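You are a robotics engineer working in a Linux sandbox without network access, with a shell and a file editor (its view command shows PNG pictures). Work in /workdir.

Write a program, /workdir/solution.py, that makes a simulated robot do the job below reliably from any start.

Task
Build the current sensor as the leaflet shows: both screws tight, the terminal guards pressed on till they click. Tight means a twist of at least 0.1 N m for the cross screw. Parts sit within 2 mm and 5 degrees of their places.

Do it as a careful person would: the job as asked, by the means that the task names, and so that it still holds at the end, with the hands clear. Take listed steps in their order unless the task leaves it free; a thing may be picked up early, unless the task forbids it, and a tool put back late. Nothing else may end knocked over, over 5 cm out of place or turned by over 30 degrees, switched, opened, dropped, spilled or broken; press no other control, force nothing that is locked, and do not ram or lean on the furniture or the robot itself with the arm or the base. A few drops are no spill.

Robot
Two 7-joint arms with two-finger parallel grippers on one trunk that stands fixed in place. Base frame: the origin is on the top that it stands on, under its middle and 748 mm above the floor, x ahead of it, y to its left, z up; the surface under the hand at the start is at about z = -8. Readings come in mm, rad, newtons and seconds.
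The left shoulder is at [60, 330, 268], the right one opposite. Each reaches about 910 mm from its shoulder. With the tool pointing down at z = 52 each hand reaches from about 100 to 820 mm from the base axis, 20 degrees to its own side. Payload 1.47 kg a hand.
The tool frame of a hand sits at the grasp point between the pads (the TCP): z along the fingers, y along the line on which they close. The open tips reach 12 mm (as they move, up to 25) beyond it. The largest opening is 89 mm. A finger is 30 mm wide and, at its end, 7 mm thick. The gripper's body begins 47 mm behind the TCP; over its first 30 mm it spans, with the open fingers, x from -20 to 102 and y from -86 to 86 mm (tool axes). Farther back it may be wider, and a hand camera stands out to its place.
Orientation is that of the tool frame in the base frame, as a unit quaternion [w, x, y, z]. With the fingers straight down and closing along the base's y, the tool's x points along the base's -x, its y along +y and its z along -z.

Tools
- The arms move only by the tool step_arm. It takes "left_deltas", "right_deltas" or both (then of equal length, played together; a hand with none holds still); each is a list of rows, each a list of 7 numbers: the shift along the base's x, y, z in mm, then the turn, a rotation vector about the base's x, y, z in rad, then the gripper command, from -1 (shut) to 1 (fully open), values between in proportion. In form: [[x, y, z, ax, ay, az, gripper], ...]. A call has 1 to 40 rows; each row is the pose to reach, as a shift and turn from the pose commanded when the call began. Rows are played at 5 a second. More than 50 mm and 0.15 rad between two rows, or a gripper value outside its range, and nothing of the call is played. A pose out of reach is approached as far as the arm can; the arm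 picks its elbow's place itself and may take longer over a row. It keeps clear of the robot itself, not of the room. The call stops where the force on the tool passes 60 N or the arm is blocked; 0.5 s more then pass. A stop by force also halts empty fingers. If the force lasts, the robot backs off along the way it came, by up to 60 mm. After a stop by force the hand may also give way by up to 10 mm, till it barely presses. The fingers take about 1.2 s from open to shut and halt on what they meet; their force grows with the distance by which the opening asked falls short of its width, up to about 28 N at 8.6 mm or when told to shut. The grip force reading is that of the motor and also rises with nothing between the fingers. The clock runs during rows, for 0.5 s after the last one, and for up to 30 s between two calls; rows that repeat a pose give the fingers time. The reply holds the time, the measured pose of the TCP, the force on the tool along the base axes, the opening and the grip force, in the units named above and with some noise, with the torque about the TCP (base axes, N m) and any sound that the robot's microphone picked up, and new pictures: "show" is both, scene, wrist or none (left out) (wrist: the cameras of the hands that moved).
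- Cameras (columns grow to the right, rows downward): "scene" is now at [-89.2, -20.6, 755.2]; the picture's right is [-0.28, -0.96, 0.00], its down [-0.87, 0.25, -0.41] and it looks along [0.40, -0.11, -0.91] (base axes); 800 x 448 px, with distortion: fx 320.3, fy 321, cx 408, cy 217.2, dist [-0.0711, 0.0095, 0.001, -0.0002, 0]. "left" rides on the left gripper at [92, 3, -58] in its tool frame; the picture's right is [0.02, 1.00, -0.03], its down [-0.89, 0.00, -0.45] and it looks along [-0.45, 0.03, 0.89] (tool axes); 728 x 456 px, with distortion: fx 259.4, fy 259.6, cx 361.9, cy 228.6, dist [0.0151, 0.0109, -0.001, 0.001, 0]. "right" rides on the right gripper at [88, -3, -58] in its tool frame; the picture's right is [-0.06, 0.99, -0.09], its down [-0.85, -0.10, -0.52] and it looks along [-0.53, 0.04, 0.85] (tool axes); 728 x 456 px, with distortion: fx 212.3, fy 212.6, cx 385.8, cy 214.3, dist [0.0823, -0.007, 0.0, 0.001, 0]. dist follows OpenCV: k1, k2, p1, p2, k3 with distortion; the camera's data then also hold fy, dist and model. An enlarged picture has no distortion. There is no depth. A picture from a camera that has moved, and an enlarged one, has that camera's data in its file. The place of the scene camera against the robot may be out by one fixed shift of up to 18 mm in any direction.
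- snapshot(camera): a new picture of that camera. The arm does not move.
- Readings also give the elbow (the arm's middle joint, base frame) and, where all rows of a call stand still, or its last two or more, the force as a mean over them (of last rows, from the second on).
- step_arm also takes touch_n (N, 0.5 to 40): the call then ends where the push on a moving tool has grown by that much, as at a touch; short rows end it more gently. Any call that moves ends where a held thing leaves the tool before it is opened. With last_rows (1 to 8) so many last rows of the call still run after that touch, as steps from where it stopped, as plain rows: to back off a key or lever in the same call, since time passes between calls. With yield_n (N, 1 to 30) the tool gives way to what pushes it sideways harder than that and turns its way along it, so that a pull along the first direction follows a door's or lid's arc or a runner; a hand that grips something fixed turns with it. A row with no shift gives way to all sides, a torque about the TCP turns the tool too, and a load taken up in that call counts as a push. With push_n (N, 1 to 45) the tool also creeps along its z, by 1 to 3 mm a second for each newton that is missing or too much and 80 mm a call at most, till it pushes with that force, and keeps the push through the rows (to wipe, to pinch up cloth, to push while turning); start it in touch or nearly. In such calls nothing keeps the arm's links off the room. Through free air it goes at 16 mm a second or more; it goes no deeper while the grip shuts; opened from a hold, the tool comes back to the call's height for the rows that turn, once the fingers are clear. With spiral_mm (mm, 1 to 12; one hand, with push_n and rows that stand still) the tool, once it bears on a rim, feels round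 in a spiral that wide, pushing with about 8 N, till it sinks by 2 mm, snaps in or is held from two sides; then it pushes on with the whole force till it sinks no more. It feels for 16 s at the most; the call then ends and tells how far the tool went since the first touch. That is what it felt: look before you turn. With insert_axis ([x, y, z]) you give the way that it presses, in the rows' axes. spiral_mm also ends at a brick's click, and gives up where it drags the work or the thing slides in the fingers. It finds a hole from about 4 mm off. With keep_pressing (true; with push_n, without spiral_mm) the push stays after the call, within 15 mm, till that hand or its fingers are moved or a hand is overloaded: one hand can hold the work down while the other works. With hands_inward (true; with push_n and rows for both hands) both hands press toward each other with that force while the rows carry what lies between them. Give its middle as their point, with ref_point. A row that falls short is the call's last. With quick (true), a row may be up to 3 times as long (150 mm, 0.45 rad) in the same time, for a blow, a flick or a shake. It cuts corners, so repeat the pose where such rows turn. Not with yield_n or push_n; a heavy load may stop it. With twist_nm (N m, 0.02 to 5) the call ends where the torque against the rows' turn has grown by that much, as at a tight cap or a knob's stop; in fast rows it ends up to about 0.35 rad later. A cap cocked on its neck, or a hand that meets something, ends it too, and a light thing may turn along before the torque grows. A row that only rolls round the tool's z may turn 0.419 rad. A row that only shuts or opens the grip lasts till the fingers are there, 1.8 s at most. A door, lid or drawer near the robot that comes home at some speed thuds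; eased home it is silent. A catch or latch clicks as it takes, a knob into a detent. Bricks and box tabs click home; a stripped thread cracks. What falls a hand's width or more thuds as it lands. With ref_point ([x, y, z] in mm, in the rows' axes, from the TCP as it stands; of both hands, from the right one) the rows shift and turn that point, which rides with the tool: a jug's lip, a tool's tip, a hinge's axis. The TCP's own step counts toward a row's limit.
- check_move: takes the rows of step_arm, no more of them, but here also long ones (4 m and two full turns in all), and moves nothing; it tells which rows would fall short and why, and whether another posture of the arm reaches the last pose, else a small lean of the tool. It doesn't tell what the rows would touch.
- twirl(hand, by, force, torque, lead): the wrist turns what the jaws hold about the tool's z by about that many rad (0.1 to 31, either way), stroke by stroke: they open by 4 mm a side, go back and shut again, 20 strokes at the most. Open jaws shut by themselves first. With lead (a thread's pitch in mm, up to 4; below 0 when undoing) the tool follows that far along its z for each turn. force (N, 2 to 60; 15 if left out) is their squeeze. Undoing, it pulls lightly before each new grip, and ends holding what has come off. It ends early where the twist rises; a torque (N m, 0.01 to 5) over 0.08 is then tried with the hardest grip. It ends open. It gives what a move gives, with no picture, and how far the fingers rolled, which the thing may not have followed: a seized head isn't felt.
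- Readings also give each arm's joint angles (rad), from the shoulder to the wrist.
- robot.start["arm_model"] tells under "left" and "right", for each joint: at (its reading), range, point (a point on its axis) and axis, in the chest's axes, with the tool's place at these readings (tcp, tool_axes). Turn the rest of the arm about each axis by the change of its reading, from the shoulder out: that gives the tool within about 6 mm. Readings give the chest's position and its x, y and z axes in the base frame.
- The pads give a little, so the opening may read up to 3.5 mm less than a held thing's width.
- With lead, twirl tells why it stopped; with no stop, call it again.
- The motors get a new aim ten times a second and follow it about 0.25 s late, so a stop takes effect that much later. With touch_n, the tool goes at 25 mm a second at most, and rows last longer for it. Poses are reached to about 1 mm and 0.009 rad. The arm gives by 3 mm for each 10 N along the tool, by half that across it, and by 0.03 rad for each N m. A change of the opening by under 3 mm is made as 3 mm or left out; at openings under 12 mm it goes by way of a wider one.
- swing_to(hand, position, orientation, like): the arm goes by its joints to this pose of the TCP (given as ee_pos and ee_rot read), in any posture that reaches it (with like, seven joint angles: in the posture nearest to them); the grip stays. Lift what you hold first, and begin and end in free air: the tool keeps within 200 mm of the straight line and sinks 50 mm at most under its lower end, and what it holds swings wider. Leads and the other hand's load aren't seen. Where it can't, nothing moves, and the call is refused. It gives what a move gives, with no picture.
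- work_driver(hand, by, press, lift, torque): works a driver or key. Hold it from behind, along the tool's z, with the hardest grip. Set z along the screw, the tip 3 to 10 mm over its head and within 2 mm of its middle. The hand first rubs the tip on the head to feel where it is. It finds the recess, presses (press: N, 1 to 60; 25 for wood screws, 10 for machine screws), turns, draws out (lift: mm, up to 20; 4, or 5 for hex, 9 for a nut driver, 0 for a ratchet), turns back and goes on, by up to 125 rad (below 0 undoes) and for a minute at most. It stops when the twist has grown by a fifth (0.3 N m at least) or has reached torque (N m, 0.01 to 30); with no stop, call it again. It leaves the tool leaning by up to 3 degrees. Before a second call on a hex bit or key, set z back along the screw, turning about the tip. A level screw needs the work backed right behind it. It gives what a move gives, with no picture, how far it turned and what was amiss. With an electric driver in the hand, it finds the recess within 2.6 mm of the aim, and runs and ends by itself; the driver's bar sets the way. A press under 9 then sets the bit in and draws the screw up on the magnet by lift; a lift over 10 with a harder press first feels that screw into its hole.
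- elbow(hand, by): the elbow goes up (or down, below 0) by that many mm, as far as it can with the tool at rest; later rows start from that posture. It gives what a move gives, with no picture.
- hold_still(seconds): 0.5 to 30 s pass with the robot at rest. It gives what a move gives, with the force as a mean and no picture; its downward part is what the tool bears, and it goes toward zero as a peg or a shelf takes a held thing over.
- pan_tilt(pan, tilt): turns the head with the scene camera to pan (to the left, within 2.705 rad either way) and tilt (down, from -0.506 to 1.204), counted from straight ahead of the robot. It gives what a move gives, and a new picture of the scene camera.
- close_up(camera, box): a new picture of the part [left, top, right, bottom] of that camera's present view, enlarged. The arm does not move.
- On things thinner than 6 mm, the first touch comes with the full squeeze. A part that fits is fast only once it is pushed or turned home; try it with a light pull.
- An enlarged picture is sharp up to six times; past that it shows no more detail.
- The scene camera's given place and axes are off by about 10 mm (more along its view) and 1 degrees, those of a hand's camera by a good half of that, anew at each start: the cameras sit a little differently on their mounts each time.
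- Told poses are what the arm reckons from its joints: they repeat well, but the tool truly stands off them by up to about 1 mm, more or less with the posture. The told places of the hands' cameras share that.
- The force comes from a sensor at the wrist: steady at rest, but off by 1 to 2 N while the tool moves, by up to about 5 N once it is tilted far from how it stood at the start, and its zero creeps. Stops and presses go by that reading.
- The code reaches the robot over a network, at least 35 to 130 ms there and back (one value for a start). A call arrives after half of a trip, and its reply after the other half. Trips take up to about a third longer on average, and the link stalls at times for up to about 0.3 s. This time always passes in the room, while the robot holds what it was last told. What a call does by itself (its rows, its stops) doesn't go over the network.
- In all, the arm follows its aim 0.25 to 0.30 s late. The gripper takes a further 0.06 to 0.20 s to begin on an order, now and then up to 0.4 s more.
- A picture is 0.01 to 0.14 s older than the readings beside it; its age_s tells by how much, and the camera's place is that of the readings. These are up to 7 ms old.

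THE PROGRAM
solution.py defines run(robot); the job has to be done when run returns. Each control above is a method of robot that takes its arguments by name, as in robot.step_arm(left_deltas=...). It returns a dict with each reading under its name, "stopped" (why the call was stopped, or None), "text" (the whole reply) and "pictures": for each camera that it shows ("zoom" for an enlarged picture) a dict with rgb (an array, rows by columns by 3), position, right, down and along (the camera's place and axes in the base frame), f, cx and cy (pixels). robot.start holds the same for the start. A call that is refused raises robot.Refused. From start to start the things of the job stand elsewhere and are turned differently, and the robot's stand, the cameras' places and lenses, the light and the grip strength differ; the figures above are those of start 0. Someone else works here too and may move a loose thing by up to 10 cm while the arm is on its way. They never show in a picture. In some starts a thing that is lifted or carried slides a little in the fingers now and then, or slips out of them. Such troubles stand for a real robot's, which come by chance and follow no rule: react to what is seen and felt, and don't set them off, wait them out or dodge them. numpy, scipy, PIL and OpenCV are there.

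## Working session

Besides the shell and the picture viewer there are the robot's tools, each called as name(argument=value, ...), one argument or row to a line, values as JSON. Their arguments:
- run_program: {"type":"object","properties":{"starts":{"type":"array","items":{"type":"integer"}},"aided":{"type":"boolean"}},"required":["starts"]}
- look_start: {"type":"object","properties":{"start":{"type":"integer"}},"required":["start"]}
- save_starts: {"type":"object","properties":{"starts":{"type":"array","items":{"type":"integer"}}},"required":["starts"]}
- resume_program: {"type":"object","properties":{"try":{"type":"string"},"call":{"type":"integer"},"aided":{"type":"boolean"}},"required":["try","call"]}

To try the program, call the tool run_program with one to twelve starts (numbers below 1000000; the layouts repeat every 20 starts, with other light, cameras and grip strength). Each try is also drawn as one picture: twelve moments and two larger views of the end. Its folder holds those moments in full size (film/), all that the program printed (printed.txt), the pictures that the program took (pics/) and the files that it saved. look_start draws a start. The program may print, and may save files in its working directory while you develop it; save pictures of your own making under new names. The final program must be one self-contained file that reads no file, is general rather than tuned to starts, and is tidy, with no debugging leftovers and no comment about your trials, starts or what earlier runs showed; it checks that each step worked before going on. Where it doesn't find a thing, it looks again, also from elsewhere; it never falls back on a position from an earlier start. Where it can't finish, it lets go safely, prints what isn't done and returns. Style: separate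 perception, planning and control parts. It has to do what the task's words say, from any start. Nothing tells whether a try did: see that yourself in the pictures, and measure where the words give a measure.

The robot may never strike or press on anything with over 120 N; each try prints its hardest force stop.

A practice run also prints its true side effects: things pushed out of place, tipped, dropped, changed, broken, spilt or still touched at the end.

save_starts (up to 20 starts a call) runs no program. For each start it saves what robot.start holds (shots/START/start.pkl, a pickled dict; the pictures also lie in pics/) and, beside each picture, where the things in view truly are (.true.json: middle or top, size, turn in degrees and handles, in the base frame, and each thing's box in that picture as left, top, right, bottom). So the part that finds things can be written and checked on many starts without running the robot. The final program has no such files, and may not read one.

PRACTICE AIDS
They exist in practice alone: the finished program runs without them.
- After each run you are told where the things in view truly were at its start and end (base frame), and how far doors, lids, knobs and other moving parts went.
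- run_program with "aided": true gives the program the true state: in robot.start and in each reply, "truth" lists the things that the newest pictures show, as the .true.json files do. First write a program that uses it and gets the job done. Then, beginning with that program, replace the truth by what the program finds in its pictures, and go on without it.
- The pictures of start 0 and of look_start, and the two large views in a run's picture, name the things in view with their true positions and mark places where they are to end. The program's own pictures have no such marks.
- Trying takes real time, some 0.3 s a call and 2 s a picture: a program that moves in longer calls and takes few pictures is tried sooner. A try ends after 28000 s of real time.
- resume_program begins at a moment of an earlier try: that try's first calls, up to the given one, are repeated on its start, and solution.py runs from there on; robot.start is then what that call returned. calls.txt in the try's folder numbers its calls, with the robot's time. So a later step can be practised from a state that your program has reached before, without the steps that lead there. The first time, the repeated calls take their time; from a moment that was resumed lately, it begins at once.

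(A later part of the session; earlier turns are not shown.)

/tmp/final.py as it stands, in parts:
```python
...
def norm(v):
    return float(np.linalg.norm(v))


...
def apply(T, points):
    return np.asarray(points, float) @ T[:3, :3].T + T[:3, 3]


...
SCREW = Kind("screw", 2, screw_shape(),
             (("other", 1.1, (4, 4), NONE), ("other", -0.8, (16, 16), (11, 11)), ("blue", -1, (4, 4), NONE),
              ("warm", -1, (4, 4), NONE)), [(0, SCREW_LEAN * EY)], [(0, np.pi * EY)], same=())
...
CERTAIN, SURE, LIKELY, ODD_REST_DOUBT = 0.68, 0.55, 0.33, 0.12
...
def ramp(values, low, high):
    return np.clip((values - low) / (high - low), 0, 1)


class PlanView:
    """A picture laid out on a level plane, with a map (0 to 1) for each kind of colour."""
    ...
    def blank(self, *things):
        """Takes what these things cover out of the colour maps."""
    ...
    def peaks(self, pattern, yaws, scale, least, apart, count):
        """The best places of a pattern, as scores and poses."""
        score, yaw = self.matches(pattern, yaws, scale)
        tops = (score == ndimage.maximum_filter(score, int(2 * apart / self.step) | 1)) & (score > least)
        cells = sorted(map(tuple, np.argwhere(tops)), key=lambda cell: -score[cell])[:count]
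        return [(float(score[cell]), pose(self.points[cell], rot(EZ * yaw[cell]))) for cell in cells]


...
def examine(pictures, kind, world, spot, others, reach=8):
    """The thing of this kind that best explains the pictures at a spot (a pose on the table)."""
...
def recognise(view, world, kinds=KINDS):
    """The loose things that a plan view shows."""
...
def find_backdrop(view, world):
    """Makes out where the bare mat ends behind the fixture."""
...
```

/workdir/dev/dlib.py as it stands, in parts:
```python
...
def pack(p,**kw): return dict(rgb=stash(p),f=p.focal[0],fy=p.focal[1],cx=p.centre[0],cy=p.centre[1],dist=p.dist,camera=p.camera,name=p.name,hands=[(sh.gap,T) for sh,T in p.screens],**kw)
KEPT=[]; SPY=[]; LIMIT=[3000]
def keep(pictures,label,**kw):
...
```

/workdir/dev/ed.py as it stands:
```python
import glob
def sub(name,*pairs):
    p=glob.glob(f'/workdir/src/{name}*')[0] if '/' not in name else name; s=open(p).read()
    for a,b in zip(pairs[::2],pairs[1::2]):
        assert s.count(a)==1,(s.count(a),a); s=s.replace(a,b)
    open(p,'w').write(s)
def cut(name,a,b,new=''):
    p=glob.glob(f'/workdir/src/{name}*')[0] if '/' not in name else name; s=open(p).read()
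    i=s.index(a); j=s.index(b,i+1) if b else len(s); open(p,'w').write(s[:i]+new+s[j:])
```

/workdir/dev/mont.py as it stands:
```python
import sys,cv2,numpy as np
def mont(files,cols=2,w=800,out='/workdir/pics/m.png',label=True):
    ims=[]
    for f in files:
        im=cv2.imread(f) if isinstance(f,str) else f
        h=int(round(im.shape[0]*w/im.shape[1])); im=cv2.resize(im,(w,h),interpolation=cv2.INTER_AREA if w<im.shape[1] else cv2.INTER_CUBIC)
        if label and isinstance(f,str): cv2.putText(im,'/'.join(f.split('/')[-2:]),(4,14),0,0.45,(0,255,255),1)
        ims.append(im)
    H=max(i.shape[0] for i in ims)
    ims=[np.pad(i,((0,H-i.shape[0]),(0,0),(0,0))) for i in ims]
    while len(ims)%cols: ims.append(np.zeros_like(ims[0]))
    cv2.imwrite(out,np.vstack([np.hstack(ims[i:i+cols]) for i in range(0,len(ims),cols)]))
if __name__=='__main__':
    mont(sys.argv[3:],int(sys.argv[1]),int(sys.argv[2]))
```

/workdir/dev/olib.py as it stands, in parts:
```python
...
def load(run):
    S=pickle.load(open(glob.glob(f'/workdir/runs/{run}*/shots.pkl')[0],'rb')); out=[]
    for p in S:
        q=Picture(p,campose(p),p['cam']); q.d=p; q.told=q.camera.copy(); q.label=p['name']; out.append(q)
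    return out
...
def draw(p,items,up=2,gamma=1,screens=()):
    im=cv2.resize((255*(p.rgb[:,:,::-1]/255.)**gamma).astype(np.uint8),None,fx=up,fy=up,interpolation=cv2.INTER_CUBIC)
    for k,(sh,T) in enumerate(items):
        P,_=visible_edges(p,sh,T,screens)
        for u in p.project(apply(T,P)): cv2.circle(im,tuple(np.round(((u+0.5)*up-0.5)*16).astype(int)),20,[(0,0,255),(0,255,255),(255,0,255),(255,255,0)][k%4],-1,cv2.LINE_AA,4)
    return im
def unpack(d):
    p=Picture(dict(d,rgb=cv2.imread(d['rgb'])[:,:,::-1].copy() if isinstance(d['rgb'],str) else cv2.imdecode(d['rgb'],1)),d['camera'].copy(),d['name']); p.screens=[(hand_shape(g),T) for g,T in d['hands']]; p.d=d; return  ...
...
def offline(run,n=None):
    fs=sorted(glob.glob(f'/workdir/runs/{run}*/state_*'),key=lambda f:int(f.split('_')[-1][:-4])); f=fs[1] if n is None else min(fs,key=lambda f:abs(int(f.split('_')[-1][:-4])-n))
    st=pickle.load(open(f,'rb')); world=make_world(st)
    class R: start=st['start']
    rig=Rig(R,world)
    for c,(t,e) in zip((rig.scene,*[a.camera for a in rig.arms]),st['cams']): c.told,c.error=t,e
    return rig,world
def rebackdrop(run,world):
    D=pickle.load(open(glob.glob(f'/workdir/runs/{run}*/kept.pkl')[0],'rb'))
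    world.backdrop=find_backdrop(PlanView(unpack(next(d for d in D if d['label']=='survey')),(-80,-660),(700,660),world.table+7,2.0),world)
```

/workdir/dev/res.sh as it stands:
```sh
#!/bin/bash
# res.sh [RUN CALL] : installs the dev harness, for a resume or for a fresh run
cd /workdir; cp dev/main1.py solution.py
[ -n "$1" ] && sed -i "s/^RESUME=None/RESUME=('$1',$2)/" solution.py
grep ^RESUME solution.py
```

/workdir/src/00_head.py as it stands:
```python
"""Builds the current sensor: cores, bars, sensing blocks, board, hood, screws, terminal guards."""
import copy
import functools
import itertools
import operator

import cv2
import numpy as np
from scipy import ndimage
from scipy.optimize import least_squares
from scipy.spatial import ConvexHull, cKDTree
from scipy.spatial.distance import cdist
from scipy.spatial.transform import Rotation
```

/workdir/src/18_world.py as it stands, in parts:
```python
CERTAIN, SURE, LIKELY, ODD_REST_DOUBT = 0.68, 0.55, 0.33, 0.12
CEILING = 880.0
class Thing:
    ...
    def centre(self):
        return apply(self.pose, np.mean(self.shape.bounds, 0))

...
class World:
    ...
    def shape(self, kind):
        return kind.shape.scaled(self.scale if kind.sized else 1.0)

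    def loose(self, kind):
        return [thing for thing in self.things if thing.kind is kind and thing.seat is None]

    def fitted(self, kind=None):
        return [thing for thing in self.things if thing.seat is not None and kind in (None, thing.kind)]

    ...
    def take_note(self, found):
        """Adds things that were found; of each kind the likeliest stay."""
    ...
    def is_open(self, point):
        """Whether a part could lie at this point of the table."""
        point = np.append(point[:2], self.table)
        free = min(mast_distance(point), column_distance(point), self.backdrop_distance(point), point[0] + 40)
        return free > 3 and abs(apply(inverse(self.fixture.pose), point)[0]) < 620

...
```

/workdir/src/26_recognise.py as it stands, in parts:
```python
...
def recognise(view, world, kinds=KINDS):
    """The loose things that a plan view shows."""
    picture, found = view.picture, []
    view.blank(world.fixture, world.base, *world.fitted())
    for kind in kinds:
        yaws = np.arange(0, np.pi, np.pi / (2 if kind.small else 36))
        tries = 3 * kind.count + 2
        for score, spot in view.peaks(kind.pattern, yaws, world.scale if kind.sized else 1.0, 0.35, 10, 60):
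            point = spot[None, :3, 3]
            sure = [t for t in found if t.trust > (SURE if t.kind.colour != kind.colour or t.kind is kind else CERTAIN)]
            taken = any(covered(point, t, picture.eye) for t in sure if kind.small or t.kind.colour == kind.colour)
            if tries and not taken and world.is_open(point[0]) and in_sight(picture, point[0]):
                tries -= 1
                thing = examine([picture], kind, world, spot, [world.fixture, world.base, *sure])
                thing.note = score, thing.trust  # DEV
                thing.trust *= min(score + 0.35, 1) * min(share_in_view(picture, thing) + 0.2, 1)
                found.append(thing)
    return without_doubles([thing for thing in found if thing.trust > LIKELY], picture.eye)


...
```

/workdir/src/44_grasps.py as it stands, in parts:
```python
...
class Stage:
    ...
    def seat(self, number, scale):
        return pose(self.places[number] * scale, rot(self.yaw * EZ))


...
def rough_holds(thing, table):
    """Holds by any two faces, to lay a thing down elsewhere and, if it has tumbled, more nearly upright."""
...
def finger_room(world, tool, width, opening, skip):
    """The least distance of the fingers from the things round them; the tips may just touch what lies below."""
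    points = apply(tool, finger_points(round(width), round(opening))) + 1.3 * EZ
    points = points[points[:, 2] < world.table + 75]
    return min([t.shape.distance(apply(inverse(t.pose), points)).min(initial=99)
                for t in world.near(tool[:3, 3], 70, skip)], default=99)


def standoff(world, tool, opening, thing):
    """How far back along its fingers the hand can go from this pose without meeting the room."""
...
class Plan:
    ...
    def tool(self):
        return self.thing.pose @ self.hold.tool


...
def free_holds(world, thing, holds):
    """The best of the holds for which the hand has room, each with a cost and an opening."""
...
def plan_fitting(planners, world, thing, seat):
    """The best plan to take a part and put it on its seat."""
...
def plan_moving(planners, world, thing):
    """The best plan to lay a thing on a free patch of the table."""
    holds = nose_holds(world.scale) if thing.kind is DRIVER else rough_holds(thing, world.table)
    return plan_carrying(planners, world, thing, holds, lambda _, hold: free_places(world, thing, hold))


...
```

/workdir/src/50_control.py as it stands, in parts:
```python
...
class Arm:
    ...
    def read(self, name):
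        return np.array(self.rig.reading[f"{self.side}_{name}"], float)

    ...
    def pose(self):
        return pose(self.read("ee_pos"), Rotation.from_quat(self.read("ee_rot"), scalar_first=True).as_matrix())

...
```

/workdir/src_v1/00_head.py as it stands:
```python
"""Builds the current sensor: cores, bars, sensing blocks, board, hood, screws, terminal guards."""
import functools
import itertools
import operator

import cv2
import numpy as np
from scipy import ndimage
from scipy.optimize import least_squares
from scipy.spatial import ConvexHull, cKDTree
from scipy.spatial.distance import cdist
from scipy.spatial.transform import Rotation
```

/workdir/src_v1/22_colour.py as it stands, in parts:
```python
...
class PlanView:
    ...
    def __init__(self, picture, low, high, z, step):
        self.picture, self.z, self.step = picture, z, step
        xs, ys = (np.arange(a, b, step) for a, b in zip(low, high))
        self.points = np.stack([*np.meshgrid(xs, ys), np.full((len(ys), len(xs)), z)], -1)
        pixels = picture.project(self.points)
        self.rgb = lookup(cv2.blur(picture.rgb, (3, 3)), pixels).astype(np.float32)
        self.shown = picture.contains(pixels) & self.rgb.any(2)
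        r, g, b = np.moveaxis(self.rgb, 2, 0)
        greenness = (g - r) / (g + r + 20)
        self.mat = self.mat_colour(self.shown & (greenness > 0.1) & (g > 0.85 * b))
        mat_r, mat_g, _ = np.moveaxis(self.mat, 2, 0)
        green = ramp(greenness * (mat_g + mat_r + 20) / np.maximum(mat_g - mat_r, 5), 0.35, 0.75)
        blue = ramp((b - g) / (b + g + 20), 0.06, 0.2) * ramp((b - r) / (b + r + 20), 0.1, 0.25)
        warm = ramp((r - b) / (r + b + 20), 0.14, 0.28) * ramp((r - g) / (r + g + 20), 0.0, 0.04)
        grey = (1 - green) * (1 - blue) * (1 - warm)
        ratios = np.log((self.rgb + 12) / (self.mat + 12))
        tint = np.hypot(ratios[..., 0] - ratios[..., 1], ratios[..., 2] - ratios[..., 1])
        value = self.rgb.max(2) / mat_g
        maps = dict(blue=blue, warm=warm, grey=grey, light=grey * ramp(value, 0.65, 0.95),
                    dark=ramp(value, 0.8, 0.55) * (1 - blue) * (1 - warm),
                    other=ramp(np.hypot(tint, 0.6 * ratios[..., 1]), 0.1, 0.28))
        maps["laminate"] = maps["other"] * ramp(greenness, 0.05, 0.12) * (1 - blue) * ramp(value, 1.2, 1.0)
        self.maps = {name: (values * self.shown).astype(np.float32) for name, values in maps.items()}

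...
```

```bash
cd /workdir; cat > dev/t25.py <<'E'
# board scores in all surveys
exec(open('/workdir/dev/olib.py').read())
for run in sorted(glob.glob('/workdir/runs/028*')+glob.glob('/workdir/runs/030*')+glob.glob('/workdir/runs/027*')):
    name=run.split('/')[-1]
    try: rig,world=offline(name,0); D=pickle.load(open(f'{run}/kept.pkl','rb')); p=unpack(next(d for d in D if d['label']=='survey'))
    except Exception as e: print(name,'-'); continue
    view=PlanView(p,(-80,-660),(700,660),world.table+7,2.0); world.backdrop=find_backdrop(view,world); view.blank(world.fixture, world.base); out=[]
    for sc,spot in [q for q in view.peaks(BOARD.pattern,np.arange(0,np.pi,np.pi/36),world.scale,0.15,10,40) if world.is_open(q[1][:3,3])][:3]:
        t=examine([p],BOARD,world,spot,[world.fixture,world.base]); out.append(f'{sc:.2f}/{t.trust:.2f}@{t.centre[:2].round()}')
    print(name,*out,flush=True)
E
python3 dev/t25.py; cd dev; cat > /tmp/e.py <<'E'
from ed import *
sub('22_colour','''        maps["laminate"] = maps["other"] * ramp(greenness, 0.05, 0.12) * (1 - blue) * ramp(value, 1.2, 1.0)
''','''        unlike = ramp(np.hypot(tint, ratios[..., 1]), 0.08, 0.22)
        maps["laminate"] = unlike * ramp(greenness, 0.05, 0.12) * (1 - blue) * ramp(value, 1.2, 1.0)
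''')
E
PYTHONPATH=. python3 /tmp/e.py; cd ..; python3 dev/t25.py
```

```text
027_start109 1.14/0.80@[ 206. -262.] 0.37/0.33@[343. 248.] 0.33/0.11@[-10. 235.]
027_start114 0.96/0.81@[ 327. -287.] 0.53/0.31@[ 427. -236.] 0.51/0.28@[ 425. -282.]
028_start100 1.07/0.79@[ 421. -259.] 0.30/0.33@[ 234. -410.] 0.25/0.27@[250. 419.]
028_start101 1.09/0.78@[ 192. -360.] 0.37/0.21@[ 221. -378.] 0.36/0.18@[133. 261.]
028_start102 0.89/0.81@[ 165. -113.] 0.42/0.39@[ 373. -119.] 0.42/0.29@[ 375. -157.]
028_start103 0.35/0.30@[619. 379.] 0.34/0.78@[330. -91.] 0.29/0.24@[258. 348.]
028_start104 1.10/0.83@[  21. -160.] 0.34/0.19@[637. 248.] 0.30/0.23@[645. 409.]
028_start105 1.10/0.79@[  68. -198.] 0.54/0.21@[ 29. -53.] 0.46/0.18@[ 85. -44.]
028_start106 1.00/0.82@[ 301. -123.] 0.38/0.18@[-21. 258.] 0.37/0.16@[-32. 364.]
028_start107 1.06/0.79@[ 238. -265.] 0.67/0.31@[ 444. -204.] 0.62/0.31@[ 438. -157.]
030_start124 0.60/0.86@[  22. -161.] 0.51/0.34@[ 473. -353.] 0.46/0.33@[ 468. -385.]
030_start126 1.09/0.81@[ 301. -122.] 0.44/0.39@[543. 533.] 0.44/0.37@[542. 534.]
030_start128 1.14/0.82@[ 215. -159.] 0.70/0.26@[ 421. -192.] 0.66/0.29@[ 408. -217.]
030_start131 1.14/0.76@[ 267. -120.] 0.52/0.36@[273. -63.] 0.36/0.26@[307. -86.]
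027_start109 1.13/0.79@[ 206. -262.] 0.65/0.09@[-13. 231.] 0.61/0.11@[-17. 237.]
027_start114 0.76/0.81@[ 327. -287.] 0.67/0.30@[ 427. -236.] 0.66/0.13@[ 33. -61.]
028_start100 0.94/0.79@[ 421. -259.] 0.51/0.27@[236. 415.] 0.48/0.21@[203. 398.]
028_start101 1.02/0.78@[ 192. -360.] 0.61/0.30@[522. 445.] 0.56/0.33@[ 185. -316.]
028_start102 0.96/0.81@[ 165. -113.] 0.55/0.30@[627. 399.] 0.50/0.23@[109. 196.]
028_start103 0.63/0.79@[328. -91.] 0.54/0.21@[ 33. -57.] 0.50/0.32@[620. 379.]
028_start104 1.03/0.83@[  21. -160.] 0.74/0.36@[   8. -118.] 0.70/0.25@[ 22. -53.]
028_start105 1.07/0.79@[  68. -198.] 0.74/0.15@[ 28. -62.] 0.64/0.19@[ 86. -45.]
028_start106 1.02/0.82@[ 301. -123.] 0.62/0.16@[ 27. -62.] 0.61/0.15@[-34. 381.]
028_start107 0.99/0.79@[ 238. -265.] 0.75/0.30@[ 443. -196.] 0.69/0.32@[ 439. -150.]
030_start124 1.01/0.86@[  22. -161.] 0.73/0.22@[ 17. -56.] 0.72/0.40@[  10. -121.]
030_start126 1.03/0.81@[ 301. -122.] 0.56/0.36@[536. 531.] 0.56/0.39@[543. 540.]
030_start128 1.11/0.82@[ 215. -159.] 0.78/0.26@[ 421. -192.] 0.75/0.29@[ 408. -218.]
030_start131 1.14/0.76@[ 267. -120.] 0.54/0.37@[273. -62.] 0.53/0.24@[ -2. -56.]
```

```bash
cd /workdir/dev; cat > /tmp/e.py <<'E'
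from ed import *
sub('22_colour','''unlike = ramp(np.hypot(tint, ratios[..., 1]), 0.08, 0.22)''','''unlike = ramp(np.hypot(tint, 0.8 * ratios[..., 1]), 0.08, 0.22)''')
sub('26_recognise','''        tries = 3 * kind.count + 2
''','''        tries = 12
''','''            point = spot[None, :3, 3]
''','''            if not tries or sum(t.kind is kind and t.trust > CERTAIN for t in found + world.fitted()) > kind.count - (kind is not SCREW):
                break
            point = spot[None, :3, 3]
''','''            if tries and not taken''','''            if not taken''')
E
PYTHONPATH=. python3 /tmp/e.py; cd ..; cat > /tmp/t.py <<'E'
exec(open('/workdir/dev/olib.py').read())
run='028_start102'; rig,world=offline(run,587); rebackdrop(run,world); D=pickle.load(open(f'/workdir/runs/{run}/kept.pkl','rb')); d=next(d for d in D if d['n']==594 and d['label']=='look')
t=min(world.loose(BAR),key=lambda t:norm(t.centre-d['fit'][:3,3])); t.pose=d['fit']; print(t.pose.round(2),world.table,apply(t.pose,t.shape.box)[:,2].min())
R=rough_holds(t,world.table); print(len(R),len(free_holds(world,t,R)))
for h in R[:40]: print(h.tool[:3,3],(t.pose@h.tool)[:3,2],round(finger_room(world,t.pose@h.tool,h.width,h.width+10,[t]),1),standoff(world,t.pose@h.tool,h.width+10,t))
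for p in plan_fitting(rig.planners,world,t,STAGES[1].seat(0,world.scale)),plan_moving(rig.planners,world,t): print(p and (p.arm.side,p.cost,p.hold.tool[:3,3],p.hold.tool[:3,2]))
mont([draw(unpack(e),[t.screen],2,0.8) for e in D if e['n']==594][:2],2,700)
E
python3 /tmp/t.py
```

```text
[[ -0.99  -0.11  -0.11 354.45]
 [  0.16  -0.63  -0.76 305.78]
 [  0.01  -0.77   0.64  -2.39]
 [  0.     0.     0.     1.  ]] -7.467938766178483 -8.561654650875095
20 4
[ 34.48 -27.88   1.85] [-0.11 -0.63 -0.77] 5.5 130
[ 17.05 -28.07   1.85] [-0.11 -0.63 -0.77] 0.0 130
[ -0.38 -28.25   1.85] [-0.11 -0.63 -0.77] -0.5 130
[-17.82 -28.44   1.85] [-0.11 -0.63 -0.77] -3.9 130
[-35.25 -28.62   1.85] [-0.11 -0.63 -0.77] -3.1 130
[ 34.48 -27.88   1.85] [-0.11 -0.63 -0.77] 5.5 130
[ 17.05 -28.07   1.85] [-0.11 -0.63 -0.77] 0.0 130
[ -0.38 -28.25   1.85] [-0.11 -0.63 -0.77] -0.5 130
[-17.82 -28.44   1.85] [-0.11 -0.63 -0.77] -3.9 130
[-35.25 -28.62   1.85] [-0.11 -0.63 -0.77] -3.1 130
[-35.25 -28.62   1.85] [-0.11 -0.63 -0.77] -3.1 130
[-17.82 -28.44   1.85] [-0.11 -0.63 -0.77] -3.9 130
[ -0.38 -28.25   1.85] [-0.11 -0.63 -0.77] -0.5 130
[ 17.05 -28.07   1.85] [-0.11 -0.63 -0.77] 0.0 130
[ 34.48 -27.88   1.85] [-0.11 -0.63 -0.77] 5.5 130
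[-35.25 -28.62   1.85] [-0.11 -0.63 -0.77] -3.1 130
[-17.82 -28.44   1.85] [-0.11 -0.63 -0.77] -3.9 130
[ -0.38 -28.25   1.85] [-0.11 -0.63 -0.77] -0.5 130
[ 17.05 -28.07   1.85] [-0.11 -0.63 -0.77] 0.0 130
[ 34.48 -27.88   1.85] [-0.11 -0.63 -0.77] 5.5 130
None
('left', np.float64(7.786640360116446), array([ 34.48, -27.88,   1.85]), array([0., 1., 0.]))
```

View /workdir/pics/m.png

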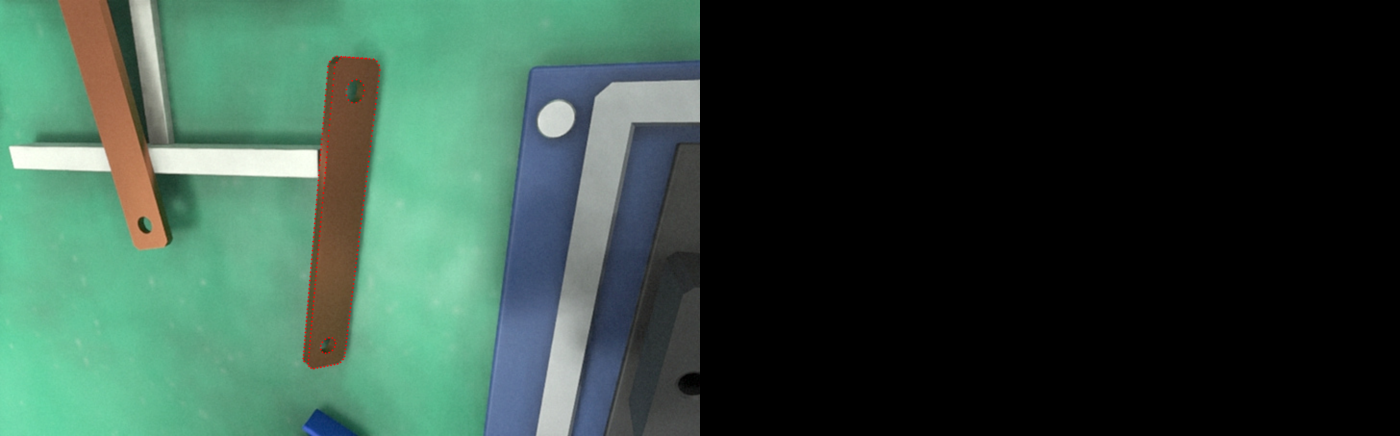

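```bash
cd /workdir/dev; cat > /tmp/e.py <<'E'
from ed import *
sub('26_recognise','''sum(t.kind is kind and t.trust > CERTAIN for t in found + world.fitted()) > kind.count - (kind is not SCREW):''','''sum(t.kind is kind and t.trust > PLAIN for t in found + world.fitted()) >= kind.count:''')
sub('17_kinds','CERTAIN, SURE, LIKELY, ODD_REST_DOUBT = 0.68','PLAIN, CERTAIN, SURE, LIKELY, ODD_REST_DOUBT = 0.75, 0.68')
E
PYTHONPATH=. python3 /tmp/e.py; cd ..; sed -i 's/LIMIT=\[3000\]/LIMIT=[4200]/' dev/dlib.py; python3 dev/build.py; dev/res.sh; rm -rf runs/0[0-3]*/pics
cat > /tmp/t.py <<'E'
exec(open('/workdir/dev/olib.py').read())
for run in ('028_start103','030_start126'):
    rig,world=offline(run,0); D=pickle.load(open(f'/workdir/runs/{run}/kept.pkl','rb')); p=unpack(next(d for d in D if d['label']=='survey')); t0=time.time()
    view=PlanView(p,(-80,-660),(700,660),world.table+7,2.0); world.backdrop=find_backdrop(view,world); world.take_note(recognise(view,world))
    print(round(time.time()-t0),*[f'{t.kind.name[-5:]} {t.trust:.2f}' for t in world.things[2:]],[t.centre.round() for t in world.loose(SCREW)])
E
python3 /tmp/t.py
```

```text
undefined ['PLAIN'] unused ['cKDTree'] []
2956 lines; long: 25
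RESUME=None
Traceback (most recent call last):
  File "/tmp/e.py", line 3, in <module>
    sub('17_kinds','CERTAIN, SURE, LIKELY, ODD_REST_DOUBT = 0.68','PLAIN, CERTAIN, SURE, LIKELY, ODD_REST_DOUBT = 0.75, 0.68')
    ~~~^^^^^^^^^^^^^^^^^^^^^^^^^^^^^^^^^^^^^^^^^^^^^^^^^^^^^^^^^^^^^^^^^^^^^^^^^^^^^^^^^^^^^^^^^^^^^^^^^^^^^^^^^^^^^^^^^^^^^^^
  File "/workdir/dev/ed.py", line 5, in sub
    assert s.count(a)==1,(s.count(a),a); s=s.replace(a,b)
           ^^^^^^^^^^^^^
AssertionError: (0, 'CERTAIN, SURE, LIKELY, ODD_REST_DOUBT = 0.68')
Traceback (most recent call last):
  File "/tmp/t.py", line 4, in <module>
    view=PlanView(p,(-80,-660),(700,660),world.table+7,2.0); world.backdrop=find_backdrop(view,world); world.take_note(recognise(view,world))
                                                                                                                       ~~~~~~~~~^^^^^^^^^^^^
  File "/workdir/src/26_recognise.py", line 129, in recognise
    if not tries or sum(t.kind is kind and t.trust > PLAIN for t in found + world.fitted()) >= kind.count:
                    ~~~^^^^^^^^^^^^^^^^^^^^^^^^^^^^^^^^^^^^^^^^^^^^^^^^^^^^^^^^^^^^^^^^^^^^
  File "/workdir/src/26_recognise.py", line 129, in <genexpr>
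    if not tries or sum(t.kind is kind and t.trust > PLAIN for t in found + world.fitted()) >= kind.count:
                                                     ^^^^^
NameError: name 'PLAIN' is not defined
```

```bash
cd /workdir; sed -i 's/^CERTAIN, SURE, LIKELY, ODD_REST_DOUBT = 0.68/PLAIN, CERTAIN, SURE, LIKELY, ODD_REST_DOUBT = 0.75, 0.68/' src/18_world.py; sed -i 's/, cKDTree//' src/00_head.py; python3 dev/build.py; python3 /tmp/t.py
```

```text
undefined [] unused [] []
2956 lines; long: 25
8  rack 0.54 older 0.79 river 0.69 hood 0.95 board 0.71 guard 0.91 guard 0.80 bar 0.97 bar 0.91 bar 0.81 block 0.84 block 0.83 block 0.79 core 0.90 core 0.86 core 0.84 screw 0.69 screw 0.63 [array([423., -50.,  -4.]), array([ 335., -150.,   -4.])]
7  rack 0.74  rack 0.88 older 0.91 river 0.67 hood 0.93 board 0.81 guard 0.89 guard 0.80 bar 0.95 bar 0.87 bar 0.64 block 0.86 block 0.85 block 0.82 core 0.86 core 0.85 core 0.84 screw 0.65 screw 0.39 [array([108., 167.,   1.]), array([545., -19.,   1.])]
```

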